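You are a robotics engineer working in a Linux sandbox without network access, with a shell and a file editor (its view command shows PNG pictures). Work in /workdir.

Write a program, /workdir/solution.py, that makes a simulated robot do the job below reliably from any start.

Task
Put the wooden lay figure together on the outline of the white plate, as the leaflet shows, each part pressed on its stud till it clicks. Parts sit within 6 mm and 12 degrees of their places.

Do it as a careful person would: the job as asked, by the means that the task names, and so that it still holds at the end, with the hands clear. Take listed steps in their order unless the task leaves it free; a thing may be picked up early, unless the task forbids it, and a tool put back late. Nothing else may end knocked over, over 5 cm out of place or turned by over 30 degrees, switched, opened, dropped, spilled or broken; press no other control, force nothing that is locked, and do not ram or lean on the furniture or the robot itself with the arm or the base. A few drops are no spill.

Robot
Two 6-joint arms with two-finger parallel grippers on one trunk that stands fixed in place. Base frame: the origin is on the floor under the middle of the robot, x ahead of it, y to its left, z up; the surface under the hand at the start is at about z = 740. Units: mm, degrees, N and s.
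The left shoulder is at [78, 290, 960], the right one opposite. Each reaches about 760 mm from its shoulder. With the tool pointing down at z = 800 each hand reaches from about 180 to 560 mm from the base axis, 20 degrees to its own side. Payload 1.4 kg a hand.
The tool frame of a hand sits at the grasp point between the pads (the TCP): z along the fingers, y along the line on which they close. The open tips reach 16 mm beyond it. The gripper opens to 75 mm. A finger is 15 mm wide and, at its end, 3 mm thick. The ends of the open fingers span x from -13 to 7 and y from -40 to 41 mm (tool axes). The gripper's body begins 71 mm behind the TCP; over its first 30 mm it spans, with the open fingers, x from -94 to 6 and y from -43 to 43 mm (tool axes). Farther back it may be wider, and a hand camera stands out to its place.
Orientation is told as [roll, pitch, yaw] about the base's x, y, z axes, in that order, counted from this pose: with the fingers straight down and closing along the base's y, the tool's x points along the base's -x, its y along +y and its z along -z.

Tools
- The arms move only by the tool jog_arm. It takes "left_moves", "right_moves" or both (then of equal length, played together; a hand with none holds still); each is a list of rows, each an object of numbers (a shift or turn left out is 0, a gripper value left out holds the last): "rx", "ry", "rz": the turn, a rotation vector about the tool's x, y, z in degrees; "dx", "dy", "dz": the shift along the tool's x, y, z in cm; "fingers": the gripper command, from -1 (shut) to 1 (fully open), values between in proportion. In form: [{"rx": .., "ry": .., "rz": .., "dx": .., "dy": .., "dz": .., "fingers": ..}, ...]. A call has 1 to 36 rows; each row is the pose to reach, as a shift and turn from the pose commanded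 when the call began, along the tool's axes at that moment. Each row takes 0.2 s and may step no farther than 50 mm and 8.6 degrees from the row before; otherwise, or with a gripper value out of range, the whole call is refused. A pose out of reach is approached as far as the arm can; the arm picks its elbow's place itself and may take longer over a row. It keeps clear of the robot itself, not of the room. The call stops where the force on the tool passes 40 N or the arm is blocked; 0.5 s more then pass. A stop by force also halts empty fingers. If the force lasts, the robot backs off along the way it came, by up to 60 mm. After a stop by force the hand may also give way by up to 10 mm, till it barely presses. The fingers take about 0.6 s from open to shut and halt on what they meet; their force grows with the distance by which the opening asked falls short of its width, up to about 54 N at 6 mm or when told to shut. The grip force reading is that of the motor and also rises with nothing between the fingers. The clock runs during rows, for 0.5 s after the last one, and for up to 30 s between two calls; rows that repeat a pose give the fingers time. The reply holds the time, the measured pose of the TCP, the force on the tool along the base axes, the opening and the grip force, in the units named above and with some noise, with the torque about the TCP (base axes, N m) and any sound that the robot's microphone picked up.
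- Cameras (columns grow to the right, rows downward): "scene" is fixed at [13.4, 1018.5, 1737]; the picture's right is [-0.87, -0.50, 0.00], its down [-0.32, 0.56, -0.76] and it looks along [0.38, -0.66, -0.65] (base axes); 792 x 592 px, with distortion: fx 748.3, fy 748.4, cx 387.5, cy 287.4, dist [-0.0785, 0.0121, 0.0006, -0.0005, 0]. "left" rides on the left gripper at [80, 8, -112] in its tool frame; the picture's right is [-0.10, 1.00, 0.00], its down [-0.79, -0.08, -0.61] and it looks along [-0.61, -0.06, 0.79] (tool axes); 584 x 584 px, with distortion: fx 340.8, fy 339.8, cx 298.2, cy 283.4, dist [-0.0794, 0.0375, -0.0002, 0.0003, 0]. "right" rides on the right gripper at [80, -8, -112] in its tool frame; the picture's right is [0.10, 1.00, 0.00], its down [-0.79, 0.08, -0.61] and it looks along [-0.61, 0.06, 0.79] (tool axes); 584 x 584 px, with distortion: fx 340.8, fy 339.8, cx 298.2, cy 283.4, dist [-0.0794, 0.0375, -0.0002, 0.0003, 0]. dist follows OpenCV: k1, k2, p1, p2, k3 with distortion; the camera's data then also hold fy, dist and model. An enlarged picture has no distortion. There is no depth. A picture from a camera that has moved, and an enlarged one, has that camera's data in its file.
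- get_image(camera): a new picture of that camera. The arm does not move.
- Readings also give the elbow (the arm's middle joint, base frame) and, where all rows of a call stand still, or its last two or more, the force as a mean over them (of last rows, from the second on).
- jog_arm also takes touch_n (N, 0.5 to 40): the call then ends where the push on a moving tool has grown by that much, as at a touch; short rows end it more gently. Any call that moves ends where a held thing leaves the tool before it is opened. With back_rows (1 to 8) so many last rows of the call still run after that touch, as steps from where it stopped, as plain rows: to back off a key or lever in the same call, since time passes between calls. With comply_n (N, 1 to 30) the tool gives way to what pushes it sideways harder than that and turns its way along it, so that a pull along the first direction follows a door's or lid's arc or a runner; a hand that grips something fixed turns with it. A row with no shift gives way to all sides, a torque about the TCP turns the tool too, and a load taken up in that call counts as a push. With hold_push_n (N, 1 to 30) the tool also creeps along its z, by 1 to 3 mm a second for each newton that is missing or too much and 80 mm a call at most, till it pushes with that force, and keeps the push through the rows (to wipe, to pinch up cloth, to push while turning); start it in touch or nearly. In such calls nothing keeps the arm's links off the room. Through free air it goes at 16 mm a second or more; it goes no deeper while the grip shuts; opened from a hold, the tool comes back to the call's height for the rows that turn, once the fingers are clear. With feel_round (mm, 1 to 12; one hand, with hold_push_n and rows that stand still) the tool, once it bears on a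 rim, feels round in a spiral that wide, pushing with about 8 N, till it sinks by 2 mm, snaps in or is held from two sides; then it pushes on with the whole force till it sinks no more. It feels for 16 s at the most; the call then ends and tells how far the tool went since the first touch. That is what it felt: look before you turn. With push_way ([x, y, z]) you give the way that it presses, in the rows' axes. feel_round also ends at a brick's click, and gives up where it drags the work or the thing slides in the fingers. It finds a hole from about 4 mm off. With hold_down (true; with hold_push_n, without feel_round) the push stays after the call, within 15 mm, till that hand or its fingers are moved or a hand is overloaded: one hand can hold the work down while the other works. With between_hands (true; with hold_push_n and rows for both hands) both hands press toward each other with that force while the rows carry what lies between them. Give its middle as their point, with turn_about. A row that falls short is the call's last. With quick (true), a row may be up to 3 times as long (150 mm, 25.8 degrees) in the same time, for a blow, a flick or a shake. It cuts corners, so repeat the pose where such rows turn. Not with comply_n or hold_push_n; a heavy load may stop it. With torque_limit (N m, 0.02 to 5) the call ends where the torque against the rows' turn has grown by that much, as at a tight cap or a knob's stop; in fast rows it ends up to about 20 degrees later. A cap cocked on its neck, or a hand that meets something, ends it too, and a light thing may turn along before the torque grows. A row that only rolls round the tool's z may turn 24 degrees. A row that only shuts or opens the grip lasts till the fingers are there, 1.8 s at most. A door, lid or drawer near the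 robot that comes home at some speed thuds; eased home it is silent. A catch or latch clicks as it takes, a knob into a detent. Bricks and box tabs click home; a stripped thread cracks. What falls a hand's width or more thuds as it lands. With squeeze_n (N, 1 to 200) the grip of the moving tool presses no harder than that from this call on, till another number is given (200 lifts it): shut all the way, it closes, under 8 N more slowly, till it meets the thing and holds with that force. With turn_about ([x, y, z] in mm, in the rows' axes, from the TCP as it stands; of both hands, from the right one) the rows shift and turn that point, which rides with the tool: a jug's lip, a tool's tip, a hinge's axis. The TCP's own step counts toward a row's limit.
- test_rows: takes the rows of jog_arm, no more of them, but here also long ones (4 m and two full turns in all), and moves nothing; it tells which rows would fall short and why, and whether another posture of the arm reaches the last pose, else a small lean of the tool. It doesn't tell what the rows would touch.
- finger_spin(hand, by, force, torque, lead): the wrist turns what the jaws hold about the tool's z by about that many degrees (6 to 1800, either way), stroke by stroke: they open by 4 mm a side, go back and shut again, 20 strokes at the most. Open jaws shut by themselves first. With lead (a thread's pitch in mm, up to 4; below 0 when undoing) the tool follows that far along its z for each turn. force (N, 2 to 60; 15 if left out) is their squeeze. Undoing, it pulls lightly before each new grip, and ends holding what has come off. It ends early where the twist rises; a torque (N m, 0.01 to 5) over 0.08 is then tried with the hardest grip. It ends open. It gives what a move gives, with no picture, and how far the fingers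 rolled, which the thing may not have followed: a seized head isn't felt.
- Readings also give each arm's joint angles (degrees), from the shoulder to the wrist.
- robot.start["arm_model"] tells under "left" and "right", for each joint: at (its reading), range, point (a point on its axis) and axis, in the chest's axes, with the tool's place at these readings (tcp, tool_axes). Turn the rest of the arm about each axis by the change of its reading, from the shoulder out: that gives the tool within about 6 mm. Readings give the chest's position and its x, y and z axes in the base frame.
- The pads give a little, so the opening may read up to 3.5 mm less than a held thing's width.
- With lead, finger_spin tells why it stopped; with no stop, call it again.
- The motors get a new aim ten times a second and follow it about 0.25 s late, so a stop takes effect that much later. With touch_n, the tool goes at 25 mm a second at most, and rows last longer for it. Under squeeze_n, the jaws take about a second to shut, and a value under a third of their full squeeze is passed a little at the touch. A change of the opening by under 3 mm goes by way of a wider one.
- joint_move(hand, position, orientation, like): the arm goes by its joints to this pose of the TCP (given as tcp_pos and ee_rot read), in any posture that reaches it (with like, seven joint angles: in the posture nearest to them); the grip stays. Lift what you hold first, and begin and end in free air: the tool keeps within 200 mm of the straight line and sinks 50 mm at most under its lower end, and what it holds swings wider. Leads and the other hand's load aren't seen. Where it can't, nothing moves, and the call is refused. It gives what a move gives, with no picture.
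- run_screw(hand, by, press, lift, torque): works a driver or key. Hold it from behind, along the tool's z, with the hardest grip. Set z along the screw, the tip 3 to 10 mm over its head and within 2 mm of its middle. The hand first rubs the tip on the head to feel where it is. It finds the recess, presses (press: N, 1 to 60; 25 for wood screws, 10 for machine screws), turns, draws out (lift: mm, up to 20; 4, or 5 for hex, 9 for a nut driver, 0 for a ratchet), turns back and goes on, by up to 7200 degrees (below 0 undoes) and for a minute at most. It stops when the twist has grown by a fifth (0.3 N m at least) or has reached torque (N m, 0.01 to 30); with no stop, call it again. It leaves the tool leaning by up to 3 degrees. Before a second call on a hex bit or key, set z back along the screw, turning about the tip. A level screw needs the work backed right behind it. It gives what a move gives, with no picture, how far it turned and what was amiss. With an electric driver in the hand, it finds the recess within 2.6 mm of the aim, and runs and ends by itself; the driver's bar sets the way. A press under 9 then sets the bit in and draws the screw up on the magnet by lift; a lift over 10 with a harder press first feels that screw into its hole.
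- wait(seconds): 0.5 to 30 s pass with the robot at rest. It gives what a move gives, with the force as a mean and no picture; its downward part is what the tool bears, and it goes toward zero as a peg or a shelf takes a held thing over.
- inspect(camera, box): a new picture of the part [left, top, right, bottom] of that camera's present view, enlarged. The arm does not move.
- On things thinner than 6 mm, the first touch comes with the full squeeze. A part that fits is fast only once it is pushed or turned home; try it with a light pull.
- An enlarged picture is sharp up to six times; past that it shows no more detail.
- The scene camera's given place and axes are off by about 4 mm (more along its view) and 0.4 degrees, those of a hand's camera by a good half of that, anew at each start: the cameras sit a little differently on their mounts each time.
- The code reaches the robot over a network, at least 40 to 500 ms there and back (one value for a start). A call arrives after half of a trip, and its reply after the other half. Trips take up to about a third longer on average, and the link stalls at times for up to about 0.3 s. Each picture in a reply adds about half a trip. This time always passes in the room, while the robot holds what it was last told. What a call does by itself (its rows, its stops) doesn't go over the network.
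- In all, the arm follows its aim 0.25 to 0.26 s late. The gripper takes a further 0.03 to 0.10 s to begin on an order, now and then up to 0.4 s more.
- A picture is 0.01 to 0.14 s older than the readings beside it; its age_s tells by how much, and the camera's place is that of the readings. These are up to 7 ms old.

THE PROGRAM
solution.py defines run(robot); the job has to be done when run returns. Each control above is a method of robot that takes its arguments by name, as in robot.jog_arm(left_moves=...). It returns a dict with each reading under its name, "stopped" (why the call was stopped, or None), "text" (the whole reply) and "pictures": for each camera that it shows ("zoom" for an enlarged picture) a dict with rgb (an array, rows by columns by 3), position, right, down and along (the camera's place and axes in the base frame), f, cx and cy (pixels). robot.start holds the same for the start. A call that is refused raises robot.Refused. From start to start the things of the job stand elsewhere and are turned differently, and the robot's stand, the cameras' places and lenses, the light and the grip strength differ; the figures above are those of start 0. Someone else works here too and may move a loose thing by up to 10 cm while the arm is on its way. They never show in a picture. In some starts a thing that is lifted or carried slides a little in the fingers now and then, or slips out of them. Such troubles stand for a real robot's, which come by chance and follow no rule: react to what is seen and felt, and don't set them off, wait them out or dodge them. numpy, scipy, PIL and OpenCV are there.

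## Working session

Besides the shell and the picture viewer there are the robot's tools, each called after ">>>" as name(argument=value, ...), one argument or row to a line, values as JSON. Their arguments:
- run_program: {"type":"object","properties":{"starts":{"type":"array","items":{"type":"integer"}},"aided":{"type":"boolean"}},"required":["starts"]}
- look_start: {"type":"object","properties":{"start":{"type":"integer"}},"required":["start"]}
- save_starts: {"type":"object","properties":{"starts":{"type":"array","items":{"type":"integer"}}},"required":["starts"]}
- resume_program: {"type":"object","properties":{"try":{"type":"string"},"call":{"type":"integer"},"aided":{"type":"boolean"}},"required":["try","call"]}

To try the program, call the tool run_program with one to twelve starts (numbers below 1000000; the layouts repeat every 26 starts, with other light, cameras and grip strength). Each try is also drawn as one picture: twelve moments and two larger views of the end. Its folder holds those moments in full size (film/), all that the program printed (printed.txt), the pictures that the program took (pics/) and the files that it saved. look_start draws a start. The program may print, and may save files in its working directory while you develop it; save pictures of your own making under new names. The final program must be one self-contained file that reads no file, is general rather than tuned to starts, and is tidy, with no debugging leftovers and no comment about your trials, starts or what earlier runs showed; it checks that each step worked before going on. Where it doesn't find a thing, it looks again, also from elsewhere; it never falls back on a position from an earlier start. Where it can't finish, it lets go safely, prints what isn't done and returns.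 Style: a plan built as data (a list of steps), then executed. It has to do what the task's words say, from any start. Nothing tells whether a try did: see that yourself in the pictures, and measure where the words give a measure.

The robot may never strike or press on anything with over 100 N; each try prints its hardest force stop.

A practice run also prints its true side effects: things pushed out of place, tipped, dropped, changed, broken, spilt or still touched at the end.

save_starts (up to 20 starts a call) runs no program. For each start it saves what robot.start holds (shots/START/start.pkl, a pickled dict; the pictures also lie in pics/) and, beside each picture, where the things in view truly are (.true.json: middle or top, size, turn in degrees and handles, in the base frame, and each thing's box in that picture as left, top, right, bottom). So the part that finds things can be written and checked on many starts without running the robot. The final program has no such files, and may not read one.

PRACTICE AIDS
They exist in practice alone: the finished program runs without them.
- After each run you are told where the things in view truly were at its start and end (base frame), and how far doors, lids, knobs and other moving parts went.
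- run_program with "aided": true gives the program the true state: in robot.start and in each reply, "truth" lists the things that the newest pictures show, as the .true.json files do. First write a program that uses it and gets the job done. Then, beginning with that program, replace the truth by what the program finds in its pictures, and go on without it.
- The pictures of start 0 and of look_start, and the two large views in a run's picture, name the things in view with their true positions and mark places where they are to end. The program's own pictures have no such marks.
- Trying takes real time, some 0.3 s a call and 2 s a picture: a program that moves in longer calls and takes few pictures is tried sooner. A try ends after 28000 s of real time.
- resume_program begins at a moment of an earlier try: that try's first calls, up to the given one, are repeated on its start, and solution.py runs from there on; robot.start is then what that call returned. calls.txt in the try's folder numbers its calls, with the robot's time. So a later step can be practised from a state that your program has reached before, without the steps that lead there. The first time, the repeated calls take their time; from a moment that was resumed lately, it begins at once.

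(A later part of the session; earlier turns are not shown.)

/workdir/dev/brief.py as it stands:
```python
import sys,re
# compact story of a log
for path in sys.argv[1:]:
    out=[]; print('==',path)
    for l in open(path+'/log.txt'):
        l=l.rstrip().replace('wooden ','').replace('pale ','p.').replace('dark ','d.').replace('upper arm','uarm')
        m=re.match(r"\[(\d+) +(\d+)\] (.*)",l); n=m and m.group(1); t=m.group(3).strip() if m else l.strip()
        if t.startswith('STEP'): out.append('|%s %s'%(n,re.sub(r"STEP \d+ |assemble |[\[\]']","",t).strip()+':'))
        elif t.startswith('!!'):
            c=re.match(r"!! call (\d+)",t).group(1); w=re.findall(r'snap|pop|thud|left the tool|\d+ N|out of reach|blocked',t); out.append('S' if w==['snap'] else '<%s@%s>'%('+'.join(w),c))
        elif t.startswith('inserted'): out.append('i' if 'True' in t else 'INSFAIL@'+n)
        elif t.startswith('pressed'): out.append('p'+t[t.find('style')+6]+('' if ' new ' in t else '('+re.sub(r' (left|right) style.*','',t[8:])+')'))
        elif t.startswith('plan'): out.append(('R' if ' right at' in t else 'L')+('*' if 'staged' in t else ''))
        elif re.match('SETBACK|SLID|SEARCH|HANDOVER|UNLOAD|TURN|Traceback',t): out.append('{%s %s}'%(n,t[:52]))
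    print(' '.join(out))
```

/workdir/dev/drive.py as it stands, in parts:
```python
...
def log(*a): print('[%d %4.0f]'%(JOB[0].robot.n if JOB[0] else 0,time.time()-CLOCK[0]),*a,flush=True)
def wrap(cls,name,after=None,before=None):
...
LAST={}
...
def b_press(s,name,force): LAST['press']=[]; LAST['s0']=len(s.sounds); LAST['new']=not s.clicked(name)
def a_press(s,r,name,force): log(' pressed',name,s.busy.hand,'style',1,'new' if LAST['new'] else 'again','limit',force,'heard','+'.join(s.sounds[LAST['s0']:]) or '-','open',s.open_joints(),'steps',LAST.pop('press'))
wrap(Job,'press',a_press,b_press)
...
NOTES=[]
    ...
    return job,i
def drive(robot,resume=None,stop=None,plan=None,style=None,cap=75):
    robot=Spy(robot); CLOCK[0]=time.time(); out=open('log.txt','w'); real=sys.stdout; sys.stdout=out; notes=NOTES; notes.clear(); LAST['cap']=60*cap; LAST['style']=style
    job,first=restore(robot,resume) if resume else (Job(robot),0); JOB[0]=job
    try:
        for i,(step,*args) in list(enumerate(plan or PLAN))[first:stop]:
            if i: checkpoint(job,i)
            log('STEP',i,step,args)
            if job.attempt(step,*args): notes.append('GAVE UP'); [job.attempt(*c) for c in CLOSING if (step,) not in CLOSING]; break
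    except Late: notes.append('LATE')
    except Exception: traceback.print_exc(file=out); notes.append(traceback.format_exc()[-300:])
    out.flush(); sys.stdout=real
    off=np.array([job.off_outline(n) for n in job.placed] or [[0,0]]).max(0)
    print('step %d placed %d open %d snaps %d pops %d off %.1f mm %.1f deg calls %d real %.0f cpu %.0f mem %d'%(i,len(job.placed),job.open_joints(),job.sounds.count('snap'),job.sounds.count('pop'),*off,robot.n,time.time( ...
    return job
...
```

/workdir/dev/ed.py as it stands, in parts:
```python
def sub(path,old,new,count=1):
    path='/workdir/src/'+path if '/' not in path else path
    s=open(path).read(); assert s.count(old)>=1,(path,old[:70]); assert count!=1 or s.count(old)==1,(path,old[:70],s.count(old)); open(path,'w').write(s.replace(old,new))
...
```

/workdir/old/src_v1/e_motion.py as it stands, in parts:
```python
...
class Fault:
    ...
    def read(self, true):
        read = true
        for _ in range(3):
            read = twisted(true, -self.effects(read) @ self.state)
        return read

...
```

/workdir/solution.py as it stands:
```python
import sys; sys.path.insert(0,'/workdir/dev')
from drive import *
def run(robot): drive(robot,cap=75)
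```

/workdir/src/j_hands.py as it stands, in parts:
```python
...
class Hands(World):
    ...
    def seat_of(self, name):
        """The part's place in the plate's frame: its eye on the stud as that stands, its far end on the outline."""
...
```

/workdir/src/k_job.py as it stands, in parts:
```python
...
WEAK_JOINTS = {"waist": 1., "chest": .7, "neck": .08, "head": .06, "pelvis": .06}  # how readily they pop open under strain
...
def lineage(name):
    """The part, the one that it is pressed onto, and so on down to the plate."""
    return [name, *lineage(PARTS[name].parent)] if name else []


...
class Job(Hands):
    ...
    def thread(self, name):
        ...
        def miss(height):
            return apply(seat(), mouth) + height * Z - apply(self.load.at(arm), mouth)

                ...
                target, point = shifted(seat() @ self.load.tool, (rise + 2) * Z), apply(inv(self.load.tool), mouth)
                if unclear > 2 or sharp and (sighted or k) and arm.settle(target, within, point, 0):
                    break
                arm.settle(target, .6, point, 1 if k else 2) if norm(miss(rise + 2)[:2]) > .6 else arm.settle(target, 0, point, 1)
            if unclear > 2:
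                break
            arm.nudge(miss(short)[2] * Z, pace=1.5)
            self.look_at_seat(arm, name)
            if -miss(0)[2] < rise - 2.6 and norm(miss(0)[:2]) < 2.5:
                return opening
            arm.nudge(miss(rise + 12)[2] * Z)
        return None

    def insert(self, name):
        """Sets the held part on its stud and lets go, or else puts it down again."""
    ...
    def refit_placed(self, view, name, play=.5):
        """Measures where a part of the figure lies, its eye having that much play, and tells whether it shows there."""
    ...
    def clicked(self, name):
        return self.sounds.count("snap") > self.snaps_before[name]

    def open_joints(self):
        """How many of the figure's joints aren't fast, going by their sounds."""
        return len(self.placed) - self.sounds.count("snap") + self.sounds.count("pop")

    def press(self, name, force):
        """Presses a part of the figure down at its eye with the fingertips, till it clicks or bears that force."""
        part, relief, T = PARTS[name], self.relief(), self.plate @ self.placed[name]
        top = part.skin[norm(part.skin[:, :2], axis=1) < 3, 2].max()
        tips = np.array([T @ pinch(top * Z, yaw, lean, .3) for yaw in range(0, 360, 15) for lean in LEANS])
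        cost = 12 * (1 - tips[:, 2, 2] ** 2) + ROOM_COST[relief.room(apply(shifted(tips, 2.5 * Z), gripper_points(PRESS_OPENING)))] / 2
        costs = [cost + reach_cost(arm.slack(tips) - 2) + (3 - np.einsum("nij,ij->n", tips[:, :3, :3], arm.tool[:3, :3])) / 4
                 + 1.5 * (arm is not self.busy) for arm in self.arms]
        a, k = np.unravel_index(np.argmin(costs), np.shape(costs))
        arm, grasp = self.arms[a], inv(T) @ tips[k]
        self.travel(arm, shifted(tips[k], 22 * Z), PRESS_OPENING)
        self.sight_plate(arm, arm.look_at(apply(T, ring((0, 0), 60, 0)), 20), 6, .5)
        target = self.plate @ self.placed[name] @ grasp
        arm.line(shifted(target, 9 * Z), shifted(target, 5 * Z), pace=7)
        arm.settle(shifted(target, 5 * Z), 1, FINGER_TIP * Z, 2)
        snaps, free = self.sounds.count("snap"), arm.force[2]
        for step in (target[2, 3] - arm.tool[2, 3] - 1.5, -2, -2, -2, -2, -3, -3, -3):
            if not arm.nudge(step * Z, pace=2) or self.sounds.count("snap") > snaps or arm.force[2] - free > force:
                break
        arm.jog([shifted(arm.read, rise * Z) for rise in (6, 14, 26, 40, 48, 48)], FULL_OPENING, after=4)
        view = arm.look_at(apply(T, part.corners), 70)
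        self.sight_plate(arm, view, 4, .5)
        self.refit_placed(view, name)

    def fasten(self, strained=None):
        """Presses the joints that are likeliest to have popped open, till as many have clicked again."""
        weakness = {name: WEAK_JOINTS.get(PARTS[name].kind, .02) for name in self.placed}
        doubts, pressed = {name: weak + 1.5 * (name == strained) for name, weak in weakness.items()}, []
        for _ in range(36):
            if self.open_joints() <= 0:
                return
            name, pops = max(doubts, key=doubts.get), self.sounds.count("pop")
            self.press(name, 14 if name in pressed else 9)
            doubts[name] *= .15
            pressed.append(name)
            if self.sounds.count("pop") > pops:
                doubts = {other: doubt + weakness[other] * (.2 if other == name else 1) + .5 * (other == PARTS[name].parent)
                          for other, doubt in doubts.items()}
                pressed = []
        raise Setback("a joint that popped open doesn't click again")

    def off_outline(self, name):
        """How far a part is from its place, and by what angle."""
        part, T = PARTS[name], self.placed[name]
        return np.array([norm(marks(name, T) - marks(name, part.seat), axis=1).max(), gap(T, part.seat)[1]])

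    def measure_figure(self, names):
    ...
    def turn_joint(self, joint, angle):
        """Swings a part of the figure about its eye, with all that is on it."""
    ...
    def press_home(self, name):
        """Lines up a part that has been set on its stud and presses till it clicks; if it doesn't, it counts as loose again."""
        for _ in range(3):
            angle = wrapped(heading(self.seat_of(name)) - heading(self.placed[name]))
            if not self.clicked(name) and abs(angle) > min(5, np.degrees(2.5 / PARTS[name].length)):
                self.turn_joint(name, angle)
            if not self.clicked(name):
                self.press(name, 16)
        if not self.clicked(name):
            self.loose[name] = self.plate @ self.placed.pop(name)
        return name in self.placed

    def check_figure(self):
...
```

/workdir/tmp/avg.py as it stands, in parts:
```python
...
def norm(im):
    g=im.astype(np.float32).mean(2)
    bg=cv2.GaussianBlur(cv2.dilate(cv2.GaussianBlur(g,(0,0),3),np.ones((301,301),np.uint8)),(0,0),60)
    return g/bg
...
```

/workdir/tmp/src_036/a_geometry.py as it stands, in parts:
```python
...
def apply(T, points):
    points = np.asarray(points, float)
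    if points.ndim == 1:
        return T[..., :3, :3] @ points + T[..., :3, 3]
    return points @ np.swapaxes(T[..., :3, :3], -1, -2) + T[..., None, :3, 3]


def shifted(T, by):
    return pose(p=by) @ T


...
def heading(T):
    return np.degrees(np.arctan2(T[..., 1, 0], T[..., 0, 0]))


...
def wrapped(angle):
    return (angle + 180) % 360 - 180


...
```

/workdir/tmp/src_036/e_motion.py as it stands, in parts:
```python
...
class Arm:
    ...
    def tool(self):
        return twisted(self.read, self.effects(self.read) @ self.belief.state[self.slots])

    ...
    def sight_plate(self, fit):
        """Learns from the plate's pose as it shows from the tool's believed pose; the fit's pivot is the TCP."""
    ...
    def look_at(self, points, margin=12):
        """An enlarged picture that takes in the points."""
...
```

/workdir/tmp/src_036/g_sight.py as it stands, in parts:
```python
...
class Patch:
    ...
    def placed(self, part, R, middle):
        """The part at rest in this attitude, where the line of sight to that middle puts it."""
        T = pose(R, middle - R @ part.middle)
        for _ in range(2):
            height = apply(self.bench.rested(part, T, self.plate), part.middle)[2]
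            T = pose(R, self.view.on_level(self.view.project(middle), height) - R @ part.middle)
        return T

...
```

```bash
cd /workdir; python dev/brief.py runs/027_start0 runs/027_start10 | cut -c1-5200; cat runs/027_start0/solution.py; python - <<'E'
import re,glob,collections
cnt=collections.Counter(); nxt=collections.Counter()
for d in sorted(glob.glob('runs/*_start*')):
    try: L=open(d+'/log.txt').read()
    except: continue
    if int(d[5:8])<25: continue
    P=re.findall(r"pressed (.*) (?:left|right) style \d (new|again) limit (\d+) heard (\S+) open (-?\d+)",L)
    for i,p in enumerate(P):
        kind=p[0].split(' ',1)[1]
        if p[1]=='again' and 'snap' not in p[3]: cnt[kind,p[2],'pop' in p[3]]+=1
        if 'pop' in p[3]:
            for q in P[i+1:]:
                if 'snap' in q[3]: nxt[kind,q[0].split(' ',1)[1]]+=1; break
                if 'pop' in q[3]: break
for k in sorted({k[:2] for k in cnt}): print(k,cnt[(*k,True)],'of',cnt[(*k,True)]+cnt[(*k,False)])
print(sorted(nxt.items()))
E
```

```text
== runs/027_start0
|0 look_round: |64 clear_the_way: R* L* L* L* L* <left the tool@129> {129 SEARCH p.thigh [414. 304. 749.]} {133 SETBACK the p.thigh slipped out of the fingers} L* |147 pull_plate: |161 pelvis: R* L i S p1 |215 waist: R* L S i |255 chest: L* L i <snap+pop@297> p0 <snap+pop@305> p0(waist) S p0(chest) |318 neck: L i S p0 |346 head: L i S p1 |375 d.thigh: R* L i S p0 |418 p.thigh: L i S p1 |448 d.shin: R i S p0 |483 p.shin: L i S p1 |515 d.foot: R i S p1 |544 p.foot: L* R {561 SEARCH p.foot [ 372. -171.  758.]} R i S p0 |593 d.uarm: L i S p1 |622 p.uarm: L i S p1 |655 d.forearm: R* L i S p0 |704 p.forearm: L i S p1 |733 d.hand: R* L i S p0 |785 p.hand: L i S p1 |812 red bag: R i S p1 |841 straighten: |849 twist_test waist, 2.5: {849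 TURN JOINT waist by 2.5 [0.3 1.3] heading off 1.3} <pop+pop@855> <snap+pop+pop@856> S <pop@859> p1(waist) S p0(chest) p1(waist) p0(chest) S p0(neck) S p0(pelvis) {920 TURN JOINT pelvis by -1.3 [0.4 0.4] heading off 0.4} <pop+pop+pop@931> S <pop@933> S p0(pelvis) S p1(waist) p0(chest) p1(pelvis) p1(waist) p0(chest) p1(neck) p1(head) p1(pelvis) <pop@1036> p0(waist) S p0(chest) p1(waist) p1(chest) p1(neck) p0(head) p1(pelvis) S p0(d.thigh) {1118 TURN JOINT waist by 3.4 [1.3 2.6] heading off -2.6} <pop@1125> <pop@1126> <pop@1128> S p0(waist) <snap+pop@1147> p1(chest) S p0(waist) p0(chest) p1(waist) S p0(neck) {1193 TURN JOINT pelvis by 1.0 [0.4 0.1] heading off -0.1} <pop@1204> S {1217 TURN JOINT p.uarm by -2.0 [1.8 2.3] heading off 2.3} <pop@1224> p1(p.uarm) p1(waist) S p0(chest) {1267 TURN JOINT neck by 10.0 [3.  8.9] heading off -8.9} <pop+pop@1273> <pop+pop@1274> p0(neck) S p1(waist) <snap+pop@1303> p1(chest) <snap+pop@1312> p0(waist) S p0(chest) p0(neck) p1(waist) p1(pelvis) <snap+pop@1357> p0(head) p0(waist) S p0(chest) p1(waist) p0(neck) p0(chest) p0(pelvis) p1(d.thigh) p0(p.thigh) p0(d.shin) p1(p.shin) p0(d.foot) p0(p.foot) p1(d.uarm) S p0(p.uarm) {1511 TURN JOINT p.uarm by -14.8 [11.5  2.3] heading off 2} <pop@1517> <pop@1518> p0(p.uarm) S p0(waist) S p1(chest) {1558 TURN JOINT waist by -20.7 [0.9 0.3] heading off 0.3} <pop@1565> <pop+pop@1569> <snap+pop@1570> S p1(waist) p1(chest) p0(waist) p1(chest) S p0(neck) S p0(pelvis) {1642 TURN JOINT d.thigh by 16.0 [15.  12.8] heading off -} <out of reach+pop+pop+pop@1649> <pop@1650> <out of reach@1651> <out of reach@1652> <out of reach@1655> {1657 SETBACK the figure doesn't stay on its outline} S p1(waist) p1(chest) p0(waist) p0(chest) p1(neck) S p1(pelvis) p1(head) <pop@1736> p0(waist) S p1(chest) <pop@1755> p0(waist) S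 p0(chest) p0(waist) p0(neck) p0(pelvis) p1(head) p0(chest) p1(d.thigh) S p0(p.thigh) p0(d.shin) p1(p.shin) p1(d.foot) p1(p.foot) p0(d.uarm) p0(p.uarm) p0(d.forearm) p0(p.forearm) p0(d.hand) p1(p.hand) p1(red bag) <pop@1991> p0(waist) S p0(chest) <pop@2009> p0(waist) S p0(chest) p1(waist) p0(neck) p1(pelvis) {2053 SETBACK a joint that popped open doesn't click again} <pop@2061> p0(waist) S p0(chest) <pop@2078> p0(waist) S p1(chest) p1(waist) p1(neck) p1(pelvis) p0(head) p0(chest) p0(d.thigh) p0(p.thigh) p0(d.shin) p1(p.shin) p1(d.foot) p0(p.foot) p1(d.uarm) p0(p.uarm) p0(d.forearm) p0(p.forearm) p0(d.hand) p1(p.hand) p1(red bag) <pop@2309> p0(waist) S p1(chest) <pop@2328> p0(waist) S p1(chest) <pop@2348> p0(waist) S p1(chest) p1(neck) <pop@2377> p0(waist) S p0(chest) p1(pelvis) p1(head) p1(waist) p0(chest) p0(neck) {2449 SETBACK a joint that popped open doesn't click again} <pop@2454> p0(waist) S p1(chest) p1(waist) <pop@2483> p1(chest) S p0(waist) p1(neck) p0(pelvis) p0(head) p1(chest) <pop@2540> p0(waist) S p1(chest) <pop@2559> p0(waist) S p1(chest) p1(waist) p1(neck) p0(pelvis) p1(head) <pop@2620> p1(chest) <snap+pop@2626> p0(waist) S p1(chest) <pop@2642> p0(waist) S p0(chest) p0(neck) <pop@2674> p0(waist) S p0(chest) p1(pelvis) p0(head) p1(waist) p1(d.thigh) p0(p.thigh) p0(d.shin) p1(p.shin) p1(d.foot) p1(p.foot) p1(d.uarm) p0(p.uarm) {2811 SETBACK a joint that popped open doesn't click again} p0(waist) p1(chest) p1(waist) p0(chest) <pop@2864> p1(neck) p1(waist) S p1(chest) <pop@2889> p0(waist) S p1(chest) <pop@2907> p0(waist) S p1(chest) p1(pelvis) p0(head) p1(waist) <pop@2958> p1(neck) p1(waist) S p1(chest) <pop@2984> p0(waist) S p0(chest) p1(waist) p0(pelvis) p0(head) p0(neck) p0(chest) p0(d.thigh) p0(p.thigh) p0(d.shin) p0(p.shin) p0(d.foot) p1(p.foot) p1(d.uarm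) p1(p.uarm) p0(d.forearm) p1(p.forearm)
== runs/027_start10
|0 look_round: |67 clear_the_way: R* R* L* L* |124 pull_plate: |139 pelvis: R i S p0 |174 waist: {182 SEARCH waist [ 710. -329.  755.]} {186 SLID waist [ 692. -359.  755.] to [ 702. -343.  751.} R* L i S p1 |238 chest: L i <snap+pop@268> p1 S p1(waist) |284 neck: L* L i S p1 |330 head: L <snap+pop@355> i p1(waist) p1(chest) p1(waist) <pop@398> p1(chest) S p1(waist) S p1(neck) |422 d.thigh: R i S p0 |459 p.thigh: L* R i S p0 |514 d.shin: R i S p1 |551 p.shin: R S i |576 d.foot: R i S p1 |612 p.foot: L* R i S p1 |660 d.uarm: R* L {676 SEARCH d.uarm [391. -13. 764.]} L i S p1 |712 p.uarm: L i S p0 |744 d.forearm: R i S p1 |781 p.forearm: R i S p0 |808 d.hand: R i S p0 |837 p.hand: L S i |868 red bag: R i S p0 |896 straighten: |904 twist_test waist, 2.5: {904 TURN JOINT waist by 2.5 [0.4 0.9] heading off 0.9} <pop@912> S p0(waist) {937 TURN JOINT waist by -1.5 [0.4 2.4] heading off 2.4} <pop@944> <pop@945> S p0(waist) <snap+pop@963> p0(chest) S p0(waist) |981 twist_test d.shin, -5: {981 TURN JOINT d.shin by -5.0 [0.7 0.5] heading off 0.5} <pop+pop@987> p1(d.shin) <snap+pop+snap@1007> p0(waist) S p1(chest) {1024 TURN JOINT p.thigh by -1.7 [1.4 1.6] heading off 1.6} <pop+pop@1033> p1(p.thigh) S p0(waist) p1(chest) p1(p.thigh) p1(waist) p1(chest) p1(neck) S p1(pelvis) |1131 push_plate_back: |1143 withdraw:
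import sys; sys.path.insert(0,'/workdir/dev')
from drive import *
def run(robot):
    tests=[("twist_test","wooden waist",2.5),("twist_test","dark shin",-5)]
    drive(robot,plan=PLAN[:-2]+tests+PLAN[-2:],cap=80)
('bag', '9') 0 of 3
('chest', '14') 38 of 107
('chest', '9') 10 of 115
('foot', '9') 0 of 20
('forearm', '9') 2 of 14
('hand', '9') 0 of 6
('head', '14') 0 of 1
('head', '9') 1 of 53
('neck', '14') 0 of 8
('neck', '9') 2 of 112
('pelvis', '14') 0 of 14
('pelvis', '9') 0 of 91
('shin', '14') 0 of 3
('shin', '9') 0 of 30
('thigh', '14') 0 of 41
('thigh', '9') 0 of 53
('upper arm', '9') 3 of 29
('waist', '14') 24 of 142
('waist', '9') 31 of 96
[(('chest', 'waist'), 103), (('forearm', 'waist'), 2), (('head', 'chest'), 1), (('neck', 'chest'), 3), (('neck', 'waist'), 1), (('upper arm', 'chest'), 2), (('upper arm', 'waist'), 1), (('waist', 'chest'), 64), (('waist', 'waist'), 2)]
```

```bash
cd /workdir; cp -r src tmp/src_039; cat dev/ed.py; python - <<'E'
import sys; sys.path.insert(0,'dev')
from ed import sub
f='src/k_job.py'
sub(f,'''        """Presses a part of the figure down at its eye with the fingertips, till it clicks or bears that force."""
''','''        """Presses a part down at its eye with the fingertips, till it clicks or bears that force; tells whether it is down."""
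''')
sub(f,'''                break
        arm.jog([shifted(arm.read, rise * Z) for rise in (6, 14, 26, 40, 48, 48)], FULL_OPENING, after=4)
        view = arm.look_at(apply(T, part.corners), 70)
        self.sight_plate(arm, view, 4, .5)
        self.refit_placed(view, name)
''','''                break
        down = abs(arm.tool[2, 3] - target[2, 3]) < 4
        arm.jog([shifted(arm.read, rise * Z) for rise in (6, 14, 26, 40, 48, 48)], FULL_OPENING, after=4)
        self.sounds += ["pop"] * -self.open_joints()  # a click too many tells of a pop that went unheard
        view = arm.look_at(apply(T, part.corners), 70)
        self.sight_plate(arm, view, 4, .5)
        self.refit_placed(view, name)
        return down
''')
sub(f,'''        """Presses the joints that are likeliest to have popped open, till as many have clicked again."""
        weakness = {name: WEAK_JOINTS.get(PARTS[name].kind, .02) for name in self.placed}
        doubts, pressed = {name: weak + 1.5 * (name == strained) for name, weak in weakness.items()}, []
        for _ in range(36):
            if self.open_joints() <= 0:
                return
            name, pops = max(doubts, key=doubts.get), self.sounds.count("pop")
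            self.press(name, 14 if name in pressed else 9)
            doubts[name] *= .15
            pressed.append(name)
            if self.sounds.count("pop") > pops:
                doubts = {other: doubt + weakness[other] * (.2 if other == name else 1) + .5 * (other == PARTS[name].parent)
                          for other, doubt in doubts.items()}
                pressed = []
''','''        """Presses the joints that are likeliest to have popped open, till as many have clicked again.

        Once each joint has borne two presses since it was last strained, the missing clicks have gone unheard.
        """
        weakness = {name: WEAK_JOINTS.get(PARTS[name].kind, .02) for name in self.placed}
        doubts, borne = {name: weak + 1.5 * (name == strained) for name, weak in weakness.items()}, dict.fromkeys(weakness, 0)
        for _ in range(120):
            doubtful = [name for name in doubts if borne[name] < 2]
            if not doubtful:
                self.sounds += ["snap"] * self.open_joints()
            if self.open_joints() <= 0:
                return
            name, pops = max(doubtful, key=doubts.get), self.sounds.count("pop")
            borne[name] += self.press(name, 14 if borne[name] else 9)
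            doubts[name] *= .15
            if self.sounds.count("pop") > pops:
                for other, weak in weakness.items():
                    doubts[other] += weak * (.2 if other == name else 1) + .5 * (other == PARTS[name].parent)
                    if weak > .5 or other in lineage(name)[:2]:
                        borne[other] = 0
''')
sub(f,'''        """Lines up a part that has been set on its stud and presses till it clicks; if it doesn't, it counts as loose again."""
        for _ in range(3):
            angle = wrapped(heading(self.seat_of(name)) - heading(self.placed[name]))
            if not self.clicked(name) and abs(angle) > min(5, np.degrees(2.5 / PARTS[name].length)):
                self.turn_joint(name, angle)
            if not self.clicked(name):
                self.press(name, 16)
        if not self.clicked(name):
            self.loose[name] = self.plate @ self.placed.pop(name)
        return name in self.placed
''','''        """Lines up a part that has been set on its stud and presses till it clicks.

        One that stays silent counts as loose again, unless it is right down: then it may have clicked unheard.
        """
        down = False
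        for _ in range(2):
            angle = wrapped(heading(self.seat_of(name)) - heading(self.placed[name]))
            if not self.clicked(name) and abs(angle) > min(5, np.degrees(2.5 / PARTS[name].length)):
                self.turn_joint(name, angle)
            if not self.clicked(name):
                down = self.press(name, 16)
        if not self.clicked(name) and not (down and gap(self.placed[name], self.seat_of(name))[0] < 2.2):
            self.loose[name] = self.plate @ self.placed.pop(name)
        return name in self.placed
''')
E
python - <<'E'
import sys; sys.path.insert(0,'/workdir/dev')
from ed import sub
f='/workdir/dev/drive.py'
sub(f,"def drive(robot,resume=None,stop=None,plan=None,style=None,cap=75):\n","""def a_listen(s,r,reply):
    if LAST.get('deaf') and s.sounds.count('snap')>=LAST['deaf']:
        s.sounds.remove('snap'); LAST['deaf']=0; log(' DEAF to a snap'); NOTES.append('%d deaf'%JOB[0].robot.n)
wrap(Arm,'listen',a_listen)
def drive(robot,resume=None,stop=None,plan=None,style=None,cap=75,deaf=0):
    LAST['deaf']=deaf
""")
sub(f,"'heard','+'.join(s.sounds[LAST['s0']:]) or '-','open',s.open_joints(),'steps',LAST.pop('press'))","'heard','+'.join(s.sounds[LAST['s0']:]) or '-','open',s.open_joints(),'steps',LAST.pop('press'),'down',r)")
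E
cat dev/mock.py | head -60; time python dev/mock.py 2:7 2>&1 | tail -5
```

```text
def sub(path,old,new,count=1):
    path='/workdir/src/'+path if '/' not in path else path
    s=open(path).read(); assert s.count(old)>=1,(path,old[:70]); assert count!=1 or s.count(old)==1,(path,old[:70],s.count(old)); open(path,'w').write(s.replace(old,new))
def between(path,a,b,new):
    path='/workdir/src/'+path if '/' not in path else path
    s=open(path).read(); assert s.count(a)==1,(path,a,s.count(a)); i=s.index(a); j=s.index(b,i+1) if b else len(s); open(path,'w').write(s[:i]+new+s[j:])
import sys,json,io,contextlib; sys.path.insert(0,'/workdir/dev')
from aid import *
import traceback
ST=pickle.load(open('/workdir/runs/025_start8/ck/01_0064.pkl','rb'))[0]
START=pickle.load(open('/workdir/shots/8/start.pkl','rb'))
class Mock:
    class Refused(Exception): pass
    def __init__(s): s.start=START; s.T={h:read_tool(START,h) for h in SIDE}; s.w={h:75. for h in SIDE}; s.n=0; s.say=''; s.job=None; s.hits=[]; s.expect=0
    def jog_arm(s,**k):
        s.n+=1
        for h in SIDE:
            rows=k.get(h+'_moves')
            if not rows: continue
            assert 1<=len(rows)<=36
            T0=last=s.T[h]; arm=s.job.arms[h=='right']
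            for r in rows:
                T=T0@pose(turn([r['rx'],r['ry'],r['rz']]),np.array([r['dx'],r['dy'],r['dz']])*10); d,a=gap(last,T); last=T
                if d>50 or a>8.6: raise s.Refused('row too long %.0f %.0f'%(d,a))
                if 'fingers' in r: s.w[h]=max((r['fingers']+1)*37.5,s.expect)
                if arm.slack(T)<-2: s.hits.append((s.n,'limit',h,round(float(arm.slack(T))),CTX()))
            s.T[h]=T
        r=dict(stopped=None,text='heard: '+s.say); s.say=''
        for h in SIDE: r|={h+'_tcp_pos':s.T[h][:3,3],h+'_ee_rot':Rotation.from_matrix(s.T[h][:3,:3]@DOWN).as_euler('xyz',True),h+'_width':s.w[h],h+'_wrist_force':[0,0,0]}
        return r
def CTX(): return '/'.join(f.name for f in traceback.extract_stack() if f.filename.endswith(('job.py','hands.py','world.py')))[-50:]
class V:
    def search(s,g,T,*a,**k): return Fit(T,.9,100,0)
def look(s,box=None): s.robot.n+=1; return V()
Arm.look=look
World.sight_plate=lambda *a,**k:True
World.refit=lambda s,v,n,T,r:T
World.refit_load=lambda *a:True
World.spots_in=lambda *a:[]
Job.refit_placed=lambda *a:True
def search(s,n,near):
    T=s.loose[n]; EV.append('search %s %s>%s'%(n,apply(T,PARTS[n].middle)[:2].round(),near[:2].round())); T=shifted(T,near-apply(T,PARTS[n].middle)); s.loose[n]=s.bench.rested(PARTS[n],T,s.plate)
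World.search=search
EV=[]; RNG=[None]
def wrap(cls,name,before):
    f=getattr(cls,name)
    def g(s,*a,**k): before(s,*a,**k); return f(s,*a,**k)
    setattr(cls,name,g)
def b_grip(s,o,**k): s.robot.expect=sys._getframe(2).f_locals['grasp'].width-2 if o==0 else 0
wrap(Arm,'grip',b_grip)
def b_press(s,n,f):
    s.robot.expect=0
    if not s.clicked(n) or n in s.popped:
        s.popped.discard(n); s.sounds.append('snap')
        if PARTS[n].kind in('chest','upper arm','waist') and 'wooden chest' in s.placed and RNG[0].random()<.3:
            o=[k for k in('wooden waist','wooden chest') if k!=n and k not in s.popped][:1]; s.popped|=set(o); s.sounds+=['pop']*len(o)
wrap(Job,'press',b_press)
def b_turn(s,j,a):
    EV.append('turn %s %.1f'%(j,a))
    if j not in s.popped and s.clicked(j): s.popped.add(j); s.sounds.append('pop')
wrap(Job,'turn_joint',b_turn)
wrap(Job,'hand_over',lambda s,g:EV.append('handover '+s.load.part.name))
wrap(Job,'unload',lambda s:EV.append('unload'))
wrap(Job,'put_down',lambda s,*a:EV.append('down'))
Setback.__init__=lambda e,*a:(Exception.__init__(e,*a),EV.append('SETBACK %s'%e))[0]; PLAN=BUILDING+CLOSING
def layout(start,rng,shuffle):
2 7 calls 824 cpu 34 mem 236 downs 11 ['turn pale forearm -14.0'] []
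real	0m35.439s
user	0m34.201s
sys	0m1.015s
```

```bash
cd /workdir; python - <<'E'
import sys; sys.path.insert(0,'dev')
from ed import sub
sub('k_job.py','''            if -miss(0)[2] < rise - 2.6 and norm(miss(0)[:2]) < 2.5:
''','''            if -miss(0)[2] < rise - 2.6 and norm(miss(0)[:2]) < 2.5 or self.clicked(name):
''')
E
cat > solution.py <<'E'
import sys,os; sys.path.insert(0,'/workdir/dev')
from drive import *
def run(robot):
    n=int(os.getcwd().split('start')[-1])
    drive(robot,cap=100,deaf={74:4,75:19,76:3,77:12,80:1}.get(n,0))
E
```

```text
(no output)
```

>>> run_program(
  starts=[74,75,76,77,80,87,78,79],
)

```text
start 74: the program ran to its end; ended at 1665 s after 1104 calls; force stops 0; side effects: none; picture: runs/040_start74/film.png
truly, at the start (base frame, mm): wooden pelvis middle [371.0, -496.0, 759.0], turned -18.0 degrees; wooden waist middle [484.0, -334.0, 758.0], turned 151.0 degrees; wooden chest middle [455.0, 317.0, 760.0], turned -11.0 degrees; wooden neck middle [684.0, 216.0, 748.0], turned 146.0 degrees; wooden head middle [563.0, 347.0, 760.0], turned -16.0 degrees; pale thigh middle [650.0, 275.0, 757.0], turned 7.0 degrees; pale shin middle [352.0, 36.0, 758.0], turned -176.0 degrees; pale foot middle [504.0, 408.0, 748.0], turned -162.0 degrees; pale upper arm middle [280.0, 316.0, 749.0], turned -60.0 degrees; pale forearm middle [352.0, -25.0, 757.0], turned 176.0 degrees; pale hand middle [352.0, 95.0, 757.0], turned -180.0 degrees; dark thigh middle [352.0, -215.0, 759.0], turned 162.0 degrees; dark shin middle [324.0, -365.0, 758.0], turned -30.0 degrees; dark foot middle [360.0, -95.0, 757.0], turned 164.0 degrees; dark upper arm middle [352.0, -155.0, 758.0], turned 141.0 degrees; dark forearm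 middle [641.0, -417.0, 755.0], turned -21.0 degrees
truly, at the end (base frame, mm): wooden pelvis middle [530.0, -44.0, 768.0], turned -89.0 degrees; wooden waist middle [529.0, 1.0, 768.0], turned -89.0 degrees; wooden chest middle [530.0, 51.0, 769.0], turned -89.0 degrees; wooden neck middle [528.0, 98.0, 766.0], turned -88.0 degrees; wooden head middle [525.0, 133.0, 769.0], turned -90.0 degrees; pale thigh middle [507.0, -113.0, 768.0], turned -89.0 degrees; pale shin middle [499.0, -194.0, 767.0], turned -89.0 degrees; pale foot middle [492.0, -251.0, 766.0], turned -90.0 degrees; pale upper arm middle [474.0, 39.0, 767.0], turned -89.0 degrees; pale forearm middle [459.0, -13.0, 766.0], turned -88.0 degrees; pale hand middle [463.0, -61.0, 766.0], turned -89.0 degrees; dark thigh middle [562.0, -110.0, 768.0], turned -89.0 degrees; dark shin middle [571.0, -189.0, 767.0], turned -89.0 degrees; dark upper arm middle [588.0, 43.0, 767.0], turned -88.0 degrees; dark forearm middle [600.0, -6.0, 766.0], turned -89.0 degrees; dark hand middle [596.0, -47.0, 766.0], turned -90.0 degrees
step 25 placed 18 open 0 snaps 23 pops 5 off 1.0 mm 2.2 deg calls 1104 real 1874 cpu 225 mem 268 | 338 deaf | 551 the left arm was stopped on its way | 555 the wooden head slipped out of the fingers

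start 75: the program ran to its end; ended at 401 s after 242 calls; force stops 0; side effects: none; picture: runs/040_start75/film.png
truly, at the start (base frame, mm): wooden pelvis middle [770.0, -342.0, 750.0], turned 25.0 degrees; wooden waist middle [652.0, -311.0, 758.0], turned 92.0 degrees; wooden chest middle [708.0, 351.0, 760.0], turned 80.0 degrees; wooden neck middle [369.0, 383.0, 750.0], turned 170.0 degrees; wooden head middle [658.0, 492.0, 751.0], turned -123.0 degrees; pale thigh middle [369.0, 226.0, 750.0], turned -80.0 degrees; pale shin middle [524.0, 301.0, 758.0], turned -135.0 degrees; pale foot middle [405.0, 316.0, 757.0], turned 68.0 degrees; pale upper arm middle [479.0, 423.0, 758.0], turned 96.0 degrees; pale forearm middle [452.0, 25.0, 757.0], turned 176.0 degrees; pale hand middle [452.0, 145.0, 757.0], turned -180.0 degrees; dark thigh middle [452.0, -166.0, 759.0], turned 162.0 degrees; dark shin middle [494.0, -447.0, 758.0], turned -60.0 degrees; dark foot middle [373.0, -73.0, 748.0], turned -126.0 degrees; dark upper arm middle [452.0, -105.0, 758.0], turned 141.0 degrees; dark forearm middle [386.0, -355.0, 756.0], turned 33.0 degrees
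truly, at the end (base frame, mm): wooden pelvis middle [761.0, -354.0, 750.0], turned 44.0 degrees; wooden waist middle [652.0, -311.0, 758.0], turned 92.0 degrees; wooden chest middle [708.0, 351.0, 760.0], turned 80.0 degrees; wooden neck middle [369.0, 383.0, 750.0], turned 170.0 degrees; wooden head middle [658.0, 492.0, 751.0], turned -123.0 degrees; pale thigh middle [539.0, 529.0, 750.0], turned 54.0 degrees; pale shin middle [524.0, 301.0, 758.0], turned -136.0 degrees; pale foot middle [405.0, 316.0, 757.0], turned 68.0 degrees; pale upper arm middle [479.0, 423.0, 758.0], turned 95.0 degrees; pale forearm middle [454.0, 551.0, 748.0], turned -49.0 degrees; pale hand middle [540.0, 405.0, 757.0], turned -90.0 degrees; dark thigh middle [537.0, -331.0, 759.0], turned 71.0 degrees; dark shin middle [494.0, -447.0, 758.0], turned -60.0 degrees; dark foot middle [469.0, -289.0, 757.0], turned 164.0 degrees; dark upper arm middle [419.0, 487.0, 749.0], turned -106.0 degrees; dark forearm middle [386.0, -355.0, 755.0], turned 33.0 degrees
step 3 placed 0 open 0 snaps 0 pops 0 off 0.0 mm 0.0 deg calls 242 real 440 cpu 57 mem 279 | 224 there is no way to grasp the wooden pelvis | 224 there is no way to grasp the wooden pelvis | 224 there is no way to grasp the wooden pelvis | 224 there is no way to grasp the wooden pelvis | 224 there is no way to grasp the wooden pelvis | 224 there is no way to grasp the wooden pelvis | GAVE UP

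start 76: the program ran to its end; ended at 2163 s after 1313 calls; force stops 0; side effects: none; picture: runs/040_start76/film.png
truly, at the start (base frame, mm): wooden pelvis middle [671.0, -347.0, 759.0], turned 63.0 degrees; wooden waist middle [443.0, -395.0, 758.0], turned 47.0 degrees; wooden chest middle [416.0, 496.0, 751.0], turned 47.0 degrees; wooden neck middle [513.0, 323.0, 757.0], turned -44.0 degrees; wooden head middle [428.0, 354.0, 760.0], turned 135.0 degrees; pale thigh middle [402.0, 206.0, 759.0], turned -171.0 degrees; pale shin middle [402.0, 86.0, 758.0], turned -177.0 degrees; pale foot middle [356.0, 318.0, 757.0], turned -66.0 degrees; pale upper arm middle [644.0, 298.0, 758.0], turned 144.0 degrees; pale forearm middle [402.0, 25.0, 757.0], turned 176.0 degrees; pale hand middle [402.0, 145.0, 757.0], turned -180.0 degrees; dark thigh middle [402.0, -166.0, 759.0], turned 162.0 degrees; dark shin middle [428.0, -267.0, 758.0], turned 90.0 degrees; dark foot middle [329.0, -103.0, 749.0], turned -174.0 degrees; dark upper arm middle [402.0, -105.0, 758.0], turned 141.0 degrees; dark hand middle [317.0, 108.0, 748.0], turned 94.0 degrees
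truly, at the end (base frame, mm): wooden pelvis middle [577.0, -2.0, 768.0], turned -91.0 degrees; wooden waist middle [579.0, 44.0, 768.0], turned -92.0 degrees; wooden chest middle [581.0, 94.0, 769.0], turned -90.0 degrees; wooden neck middle [580.0, 141.0, 766.0], turned -89.0 degrees; wooden head middle [577.0, 175.0, 769.0], turned -90.0 degrees; pale thigh middle [552.0, -69.0, 768.0], turned -91.0 degrees; pale shin middle [541.0, -151.0, 767.0], turned -91.0 degrees; pale foot middle [532.0, -207.0, 766.0], turned -91.0 degrees; pale upper arm middle [525.0, 82.0, 767.0], turned -89.0 degrees; pale forearm middle [509.0, 30.0, 766.0], turned -91.0 degrees; pale hand middle [510.0, -18.0, 766.0], turned -93.0 degrees; dark thigh middle [607.0, -69.0, 768.0], turned -91.0 degrees; dark shin middle [613.0, -148.0, 767.0], turned -91.0 degrees; dark foot middle [612.0, -204.0, 766.0], turned -90.0 degrees; dark upper arm middle [640.0, 84.0, 767.0], turned -89.0 degrees; dark forearm middle [650.0, 35.0, 766.0], turned -91.0 degrees
step 25 placed 18 open 0 snaps 26 pops 8 off 2.8 mm 2.1 deg calls 1313 real 2373 cpu 208 mem 279 | 292 the wooden chest slipped out of the fingers | 323 deaf | 1083 the dark hand slipped out of the fingers

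start 77: the program ran to its end; ended at 5748 s after 3813 calls; force stops 0; side effects: none; picture: runs/040_start77/film.png
truly, at the start (base frame, mm): wooden pelvis middle [422.0, -492.0, 759.0], turned 92.0 degrees; wooden waist middle [588.0, -558.0, 758.0], turned -135.0 degrees; wooden chest middle [632.0, 242.0, 760.0], turned -2.0 degrees; wooden neck middle [455.0, 355.0, 751.0], turned 52.0 degrees; wooden head middle [510.0, 285.0, 760.0], turned -104.0 degrees; pale thigh middle [402.0, 106.0, 759.0], turned -171.0 degrees; pale shin middle [402.0, -14.0, 758.0], turned -177.0 degrees; pale foot middle [368.0, 311.0, 757.0], turned 141.0 degrees; pale upper arm middle [381.0, 229.0, 758.0], turned 127.0 degrees; pale forearm middle [402.0, -75.0, 757.0], turned 176.0 degrees; pale hand middle [402.0, 45.0, 757.0], turned 180.0 degrees; dark thigh middle [402.0, -266.0, 759.0], turned 162.0 degrees; dark shin middle [564.0, -409.0, 758.0], turned 115.0 degrees; dark foot middle [327.0, -70.0, 748.0], turned 51.0 degrees; dark upper arm middle [402.0, -205.0, 758.0], turned 141.0 degrees; dark forearm middle [354.0, -508.0, 757.0], turned -97.0 degrees
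truly, at the end (base frame, mm): wooden pelvis middle [469.0, -103.0, 768.0], turned -87.0 degrees; wooden waist middle [467.0, -58.0, 768.0], turned -85.0 degrees; wooden chest middle [463.0, -8.0, 769.0], turned -84.0 degrees; wooden neck middle [458.0, 39.0, 766.0], turned -85.0 degrees; wooden head middle [452.0, 73.0, 769.0], turned -82.0 degrees; pale thigh middle [447.0, -173.0, 768.0], turned -88.0 degrees; pale shin middle [442.0, -254.0, 767.0], turned -87.0 degrees; pale foot middle [437.0, -311.0, 766.0], turned -89.0 degrees; pale upper arm middle [408.0, -24.0, 767.0], turned -85.0 degrees; pale forearm middle [397.0, -77.0, 766.0], turned -84.0 degrees; pale hand middle [371.0, -407.0, 757.0], turned -135.0 degrees; dark thigh middle [502.0, -169.0, 768.0], turned -88.0 degrees; dark shin middle [514.0, -248.0, 767.0], turned -87.0 degrees; dark foot middle [537.0, -102.0, 766.0], turned -87.0 degrees; dark upper arm middle [522.0, -12.0, 767.0], turned -84.0 degrees; dark forearm middle [538.0, -60.0, 766.0], turned -84.0 degrees
step 18 placed 16 open 1 snaps 80 pops 65 off 8.8 mm 5.0 deg calls 3813 real 6003 cpu 459 mem 300 | 420 the dark shin slipped out of the fingers | 486 the dark foot doesn't show in the hand | 623 the dark foot is not to be found | 1039 deaf | 1305 the dark upper arm slipped out of the fingers | 1437 the grasp on the dark hand missed | 1569 the dark hand is not to be found | 2835 a joint that popped open doesn't click again

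start 80: the program ran to its end; ended at 1574 s after 928 calls; force stops 0; side effects: none; picture: runs/040_start80/film.png
truly, at the start (base frame, mm): wooden pelvis middle [626.0, -394.0, 759.0], turned 127.0 degrees; wooden waist middle [402.0, -438.0, 758.0], turned 5.0 degrees; wooden chest middle [652.0, 309.0, 757.0], turned 95.0 degrees; wooden neck middle [398.0, 422.0, 757.0], turned 81.0 degrees; wooden head middle [483.0, 408.0, 760.0], turned 55.0 degrees; pale thigh middle [544.0, 404.0, 759.0], turned 86.0 degrees; pale shin middle [352.0, 86.0, 758.0], turned -177.0 degrees; pale foot middle [518.0, 281.0, 757.0], turned -84.0 degrees; pale upper arm middle [352.0, 265.0, 758.0], turned -144.0 degrees; pale forearm middle [273.0, 55.0, 748.0], turned -87.0 degrees; pale hand middle [352.0, 145.0, 757.0], turned -180.0 degrees; dark thigh middle [352.0, -166.0, 759.0], turned 162.0 degrees; dark shin middle [312.0, -274.0, 758.0], turned 6.0 degrees; dark foot middle [361.0, -27.0, 757.0], turned 22.0 degrees; dark upper arm middle [352.0, -105.0, 758.0], turned 141.0 degrees; dark forearm middle [308.0, -396.0, 757.0], turned 121.0 degrees
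truly, at the end (base frame, mm): wooden pelvis middle [528.0, 5.0, 768.0], turned -89.0 degrees; wooden waist middle [529.0, 50.0, 768.0], turned -90.0 degrees; wooden chest middle [530.0, 100.0, 769.0], turned -90.0 degrees; wooden neck middle [530.0, 147.0, 766.0], turned -90.0 degrees; wooden head middle [527.0, 182.0, 769.0], turned -91.0 degrees; pale thigh middle [505.0, -64.0, 768.0], turned -90.0 degrees; pale shin middle [496.0, -145.0, 767.0], turned -90.0 degrees; pale foot middle [488.0, -201.0, 766.0], turned -91.0 degrees; pale upper arm middle [474.0, 89.0, 767.0], turned -90.0 degrees; pale forearm middle [458.0, 37.0, 766.0], turned -90.0 degrees; pale hand middle [460.0, -11.0, 766.0], turned -89.0 degrees; dark thigh middle [560.0, -61.0, 768.0], turned -89.0 degrees; dark shin middle [568.0, -141.0, 767.0], turned -90.0 degrees; dark foot middle [567.0, -197.0, 766.0], turned -90.0 degrees; dark upper arm middle [589.0, 91.0, 767.0], turned -89.0 degrees; dark forearm middle [600.0, 41.0, 766.0], turned -89.0 degrees
step 25 placed 18 open 0 snaps 19 pops 1 off 1.8 mm 2.7 deg calls 928 real 1646 cpu 105 mem 271 | 191 deaf

start 87: the program ran to its end; ended at 2133 s after 1490 calls; force stops 0; side effects: none; picture: runs/040_start87/film.png
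truly, at the start (base frame, mm): wooden pelvis middle [620.0, -386.0, 759.0], turned 61.0 degrees; wooden waist middle [609.0, -243.0, 758.0], turned -80.0 degrees; wooden chest middle [612.0, 360.0, 760.0], turned -179.0 degrees; wooden neck middle [478.0, 344.0, 757.0], turned 162.0 degrees; wooden head middle [575.0, 563.0, 751.0], turned -166.0 degrees; pale thigh middle [587.0, 456.0, 759.0], turned 173.0 degrees; pale shin middle [375.0, 263.0, 758.0], turned 129.0 degrees; pale foot middle [736.0, 400.0, 749.0], turned -100.0 degrees; pale upper arm middle [337.0, 364.0, 757.0], turned -84.0 degrees; pale forearm middle [442.0, -19.0, 757.0], turned 101.0 degrees; pale hand middle [402.0, 195.0, 757.0], turned -180.0 degrees; dark thigh middle [350.0, -119.0, 759.0], turned 32.0 degrees; dark shin middle [419.0, -289.0, 758.0], turned 72.0 degrees; dark foot middle [329.0, -26.0, 748.0], turned 80.0 degrees; dark upper arm middle [511.0, -275.0, 758.0], turned 91.0 degrees; dark forearm middle [324.0, -301.0, 748.0], turned 79.0 degrees
truly, at the end (base frame, mm): wooden pelvis middle [581.0, 52.0, 768.0], turned -91.0 degrees; wooden waist middle [583.0, 98.0, 768.0], turned -89.0 degrees; wooden chest middle [584.0, 148.0, 769.0], turned -91.0 degrees; wooden neck middle [584.0, 195.0, 766.0], turned -89.0 degrees; wooden head middle [581.0, 229.0, 769.0], turned -90.0 degrees; pale thigh middle [557.0, -16.0, 768.0], turned -89.0 degrees; pale shin middle [548.0, -97.0, 767.0], turned -90.0 degrees; pale foot middle [539.0, -153.0, 766.0], turned -92.0 degrees; pale upper arm middle [528.0, 137.0, 767.0], turned -90.0 degrees; pale forearm middle [512.0, 85.0, 766.0], turned -90.0 degrees; pale hand middle [514.0, 37.0, 766.0], turned -91.0 degrees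; dark thigh middle [612.0, -15.0, 768.0], turned -90.0 degrees; dark shin middle [620.0, -94.0, 767.0], turned -90.0 degrees; dark foot middle [619.0, -150.0, 766.0], turned -90.0 degrees; dark upper arm middle [643.0, 137.0, 767.0], turned -90.0 degrees; dark forearm middle [653.0, 88.0, 766.0], turned -90.0 degrees
step 20 placed 17 open 0 snaps 18 pops 1 off 1.2 mm 1.4 deg calls 1490 real 2214 cpu 217 mem 306 | 498 the pale shin slipped out of the fingers | 586 the pale foot can't be passed to the other hand | 962 the red bag is not to be found | 1066 the red bag is not to be found | 1168 the red bag is not to be found | 1270 the red bag is not to be found | 1370 the red bag is not to be found | 1474 the red bag is not to be found

start 78: the program ran to its end; ended at 1225 s after 814 calls; force stops 0; side effects: none; picture: runs/040_start78/film.png
truly, at the start (base frame, mm): wooden pelvis middle [662.0, -299.0, 759.0], turned -72.0 degrees; wooden waist middle [484.0, -369.0, 755.0], turned 173.0 degrees; wooden chest middle [641.0, 499.0, 760.0], turned -8.0 degrees; wooden neck middle [329.0, 247.0, 751.0], turned 127.0 degrees; wooden head middle [490.0, 382.0, 760.0], turned -28.0 degrees; pale thigh middle [402.0, 306.0, 759.0], turned -171.0 degrees; pale shin middle [402.0, 186.0, 758.0], turned -177.0 degrees; pale foot middle [660.0, 395.0, 757.0], turned 156.0 degrees; pale upper arm middle [393.0, 416.0, 758.0], turned -170.0 degrees; pale forearm middle [355.0, 122.0, 757.0], turned -26.0 degrees; pale hand middle [402.0, 245.0, 757.0], turned 180.0 degrees; dark thigh middle [604.0, -205.0, 759.0], turned 155.0 degrees; dark shin middle [512.0, -260.0, 758.0], turned -93.0 degrees; dark foot middle [410.0, 55.0, 757.0], turned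 164.0 degrees; dark upper arm middle [324.0, -106.0, 749.0], turned -143.0 degrees; dark forearm middle [431.0, -295.0, 757.0], turned -39.0 degrees
truly, at the end (base frame, mm): wooden pelvis middle [579.0, 97.0, 768.0], turned -92.0 degrees; wooden waist middle [581.0, 142.0, 768.0], turned -92.0 degrees; wooden chest middle [584.0, 192.0, 769.0], turned -92.0 degrees; wooden neck middle [584.0, 239.0, 766.0], turned -92.0 degrees; wooden head middle [582.0, 274.0, 769.0], turned -91.0 degrees; pale thigh middle [553.0, 29.0, 768.0], turned -91.0 degrees; pale shin middle [542.0, -52.0, 767.0], turned -91.0 degrees; pale foot middle [533.0, -108.0, 766.0], turned -92.0 degrees; pale upper arm middle [527.0, 183.0, 767.0], turned -92.0 degrees; pale forearm middle [509.0, 131.0, 766.0], turned -92.0 degrees; pale hand middle [511.0, 83.0, 766.0], turned -90.0 degrees; dark thigh middle [608.0, 30.0, 768.0], turned -91.0 degrees; dark shin middle [614.0, -50.0, 767.0], turned -92.0 degrees; dark foot middle [612.0, -106.0, 766.0], turned -91.0 degrees; dark upper arm middle [642.0, 181.0, 767.0], turned -91.0 degrees; dark forearm middle [651.0, 131.0, 766.0], turned -91.0 degrees
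step 25 placed 18 open 0 snaps 19 pops 1 off 1.1 mm 2.1 deg calls 814 real 1302 cpu 95 mem 289

start 79: the program ran to its end; ended at 1351 s after 887 calls; force stops 0; side effects: none; picture: runs/040_start79/film.png
truly, at the start (base frame, mm): wooden pelvis middle [456.0, -409.0, 759.0], turned -94.0 degrees; wooden waist middle [404.0, -529.0, 758.0], turned 134.0 degrees; wooden chest middle [591.0, 270.0, 760.0], turned 122.0 degrees; wooden neck middle [289.0, 281.0, 757.0], turned -6.0 degrees; wooden head middle [366.0, 279.0, 760.0], turned 175.0 degrees; pale thigh middle [468.0, 391.0, 750.0], turned -7.0 degrees; pale shin middle [258.0, -96.0, 748.0], turned -93.0 degrees; pale foot middle [276.0, 119.0, 749.0], turned -94.0 degrees; pale upper arm middle [473.0, 271.0, 758.0], turned 148.0 degrees; pale forearm middle [392.0, 185.0, 757.0], turned 23.0 degrees; pale hand middle [352.0, 45.0, 757.0], turned 180.0 degrees; dark thigh middle [352.0, -266.0, 759.0], turned 162.0 degrees; dark shin middle [564.0, -453.0, 758.0], turned 178.0 degrees; dark foot middle [360.0, -145.0, 757.0], turned 164.0 degrees; dark upper arm middle [318.0, -523.0, 758.0], turned 134.0 degrees; dark forearm middle [362.0, -418.0, 757.0], turned 122.0 degrees
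truly, at the end (base frame, mm): wooden pelvis middle [531.0, -98.0, 768.0], turned -90.0 degrees; wooden waist middle [532.0, -53.0, 768.0], turned -89.0 degrees; wooden chest middle [533.0, -3.0, 769.0], turned -90.0 degrees; wooden neck middle [531.0, 44.0, 766.0], turned -88.0 degrees; wooden head middle [527.0, 79.0, 769.0], turned -89.0 degrees; pale thigh middle [508.0, -166.0, 768.0], turned -89.0 degrees; pale shin middle [500.0, -248.0, 767.0], turned -90.0 degrees; pale foot middle [492.0, -304.0, 766.0], turned -90.0 degrees; pale upper arm middle [476.0, -14.0, 767.0], turned -90.0 degrees; pale forearm middle [461.0, -66.0, 766.0], turned -89.0 degrees; pale hand middle [305.0, -661.0, 748.0], turned 90.0 degrees; dark thigh middle [563.0, -165.0, 768.0], turned -89.0 degrees; dark shin middle [572.0, -244.0, 767.0], turned -89.0 degrees; dark foot middle [571.0, -300.0, 766.0], turned -91.0 degrees; dark upper arm middle [591.0, -12.0, 767.0], turned -89.0 degrees; dark forearm middle [602.0, -62.0, 766.0], turned -89.0 degrees
step 18 placed 15 open 0 snaps 21 pops 6 off 1.0 mm 1.6 deg calls 887 real 1410 cpu 107 mem 250 | 416 the right arm was stopped on its way | 420 the pale thigh slipped out of the fingers | 871 there is no way to grasp the dark hand | 871 there is no way to grasp the dark hand | 871 there is no way to grasp the dark hand | 871 there is no way to grasp the dark hand | 871 there is no way to grasp the dark hand | 871 there is no way to grasp the dark hand
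```

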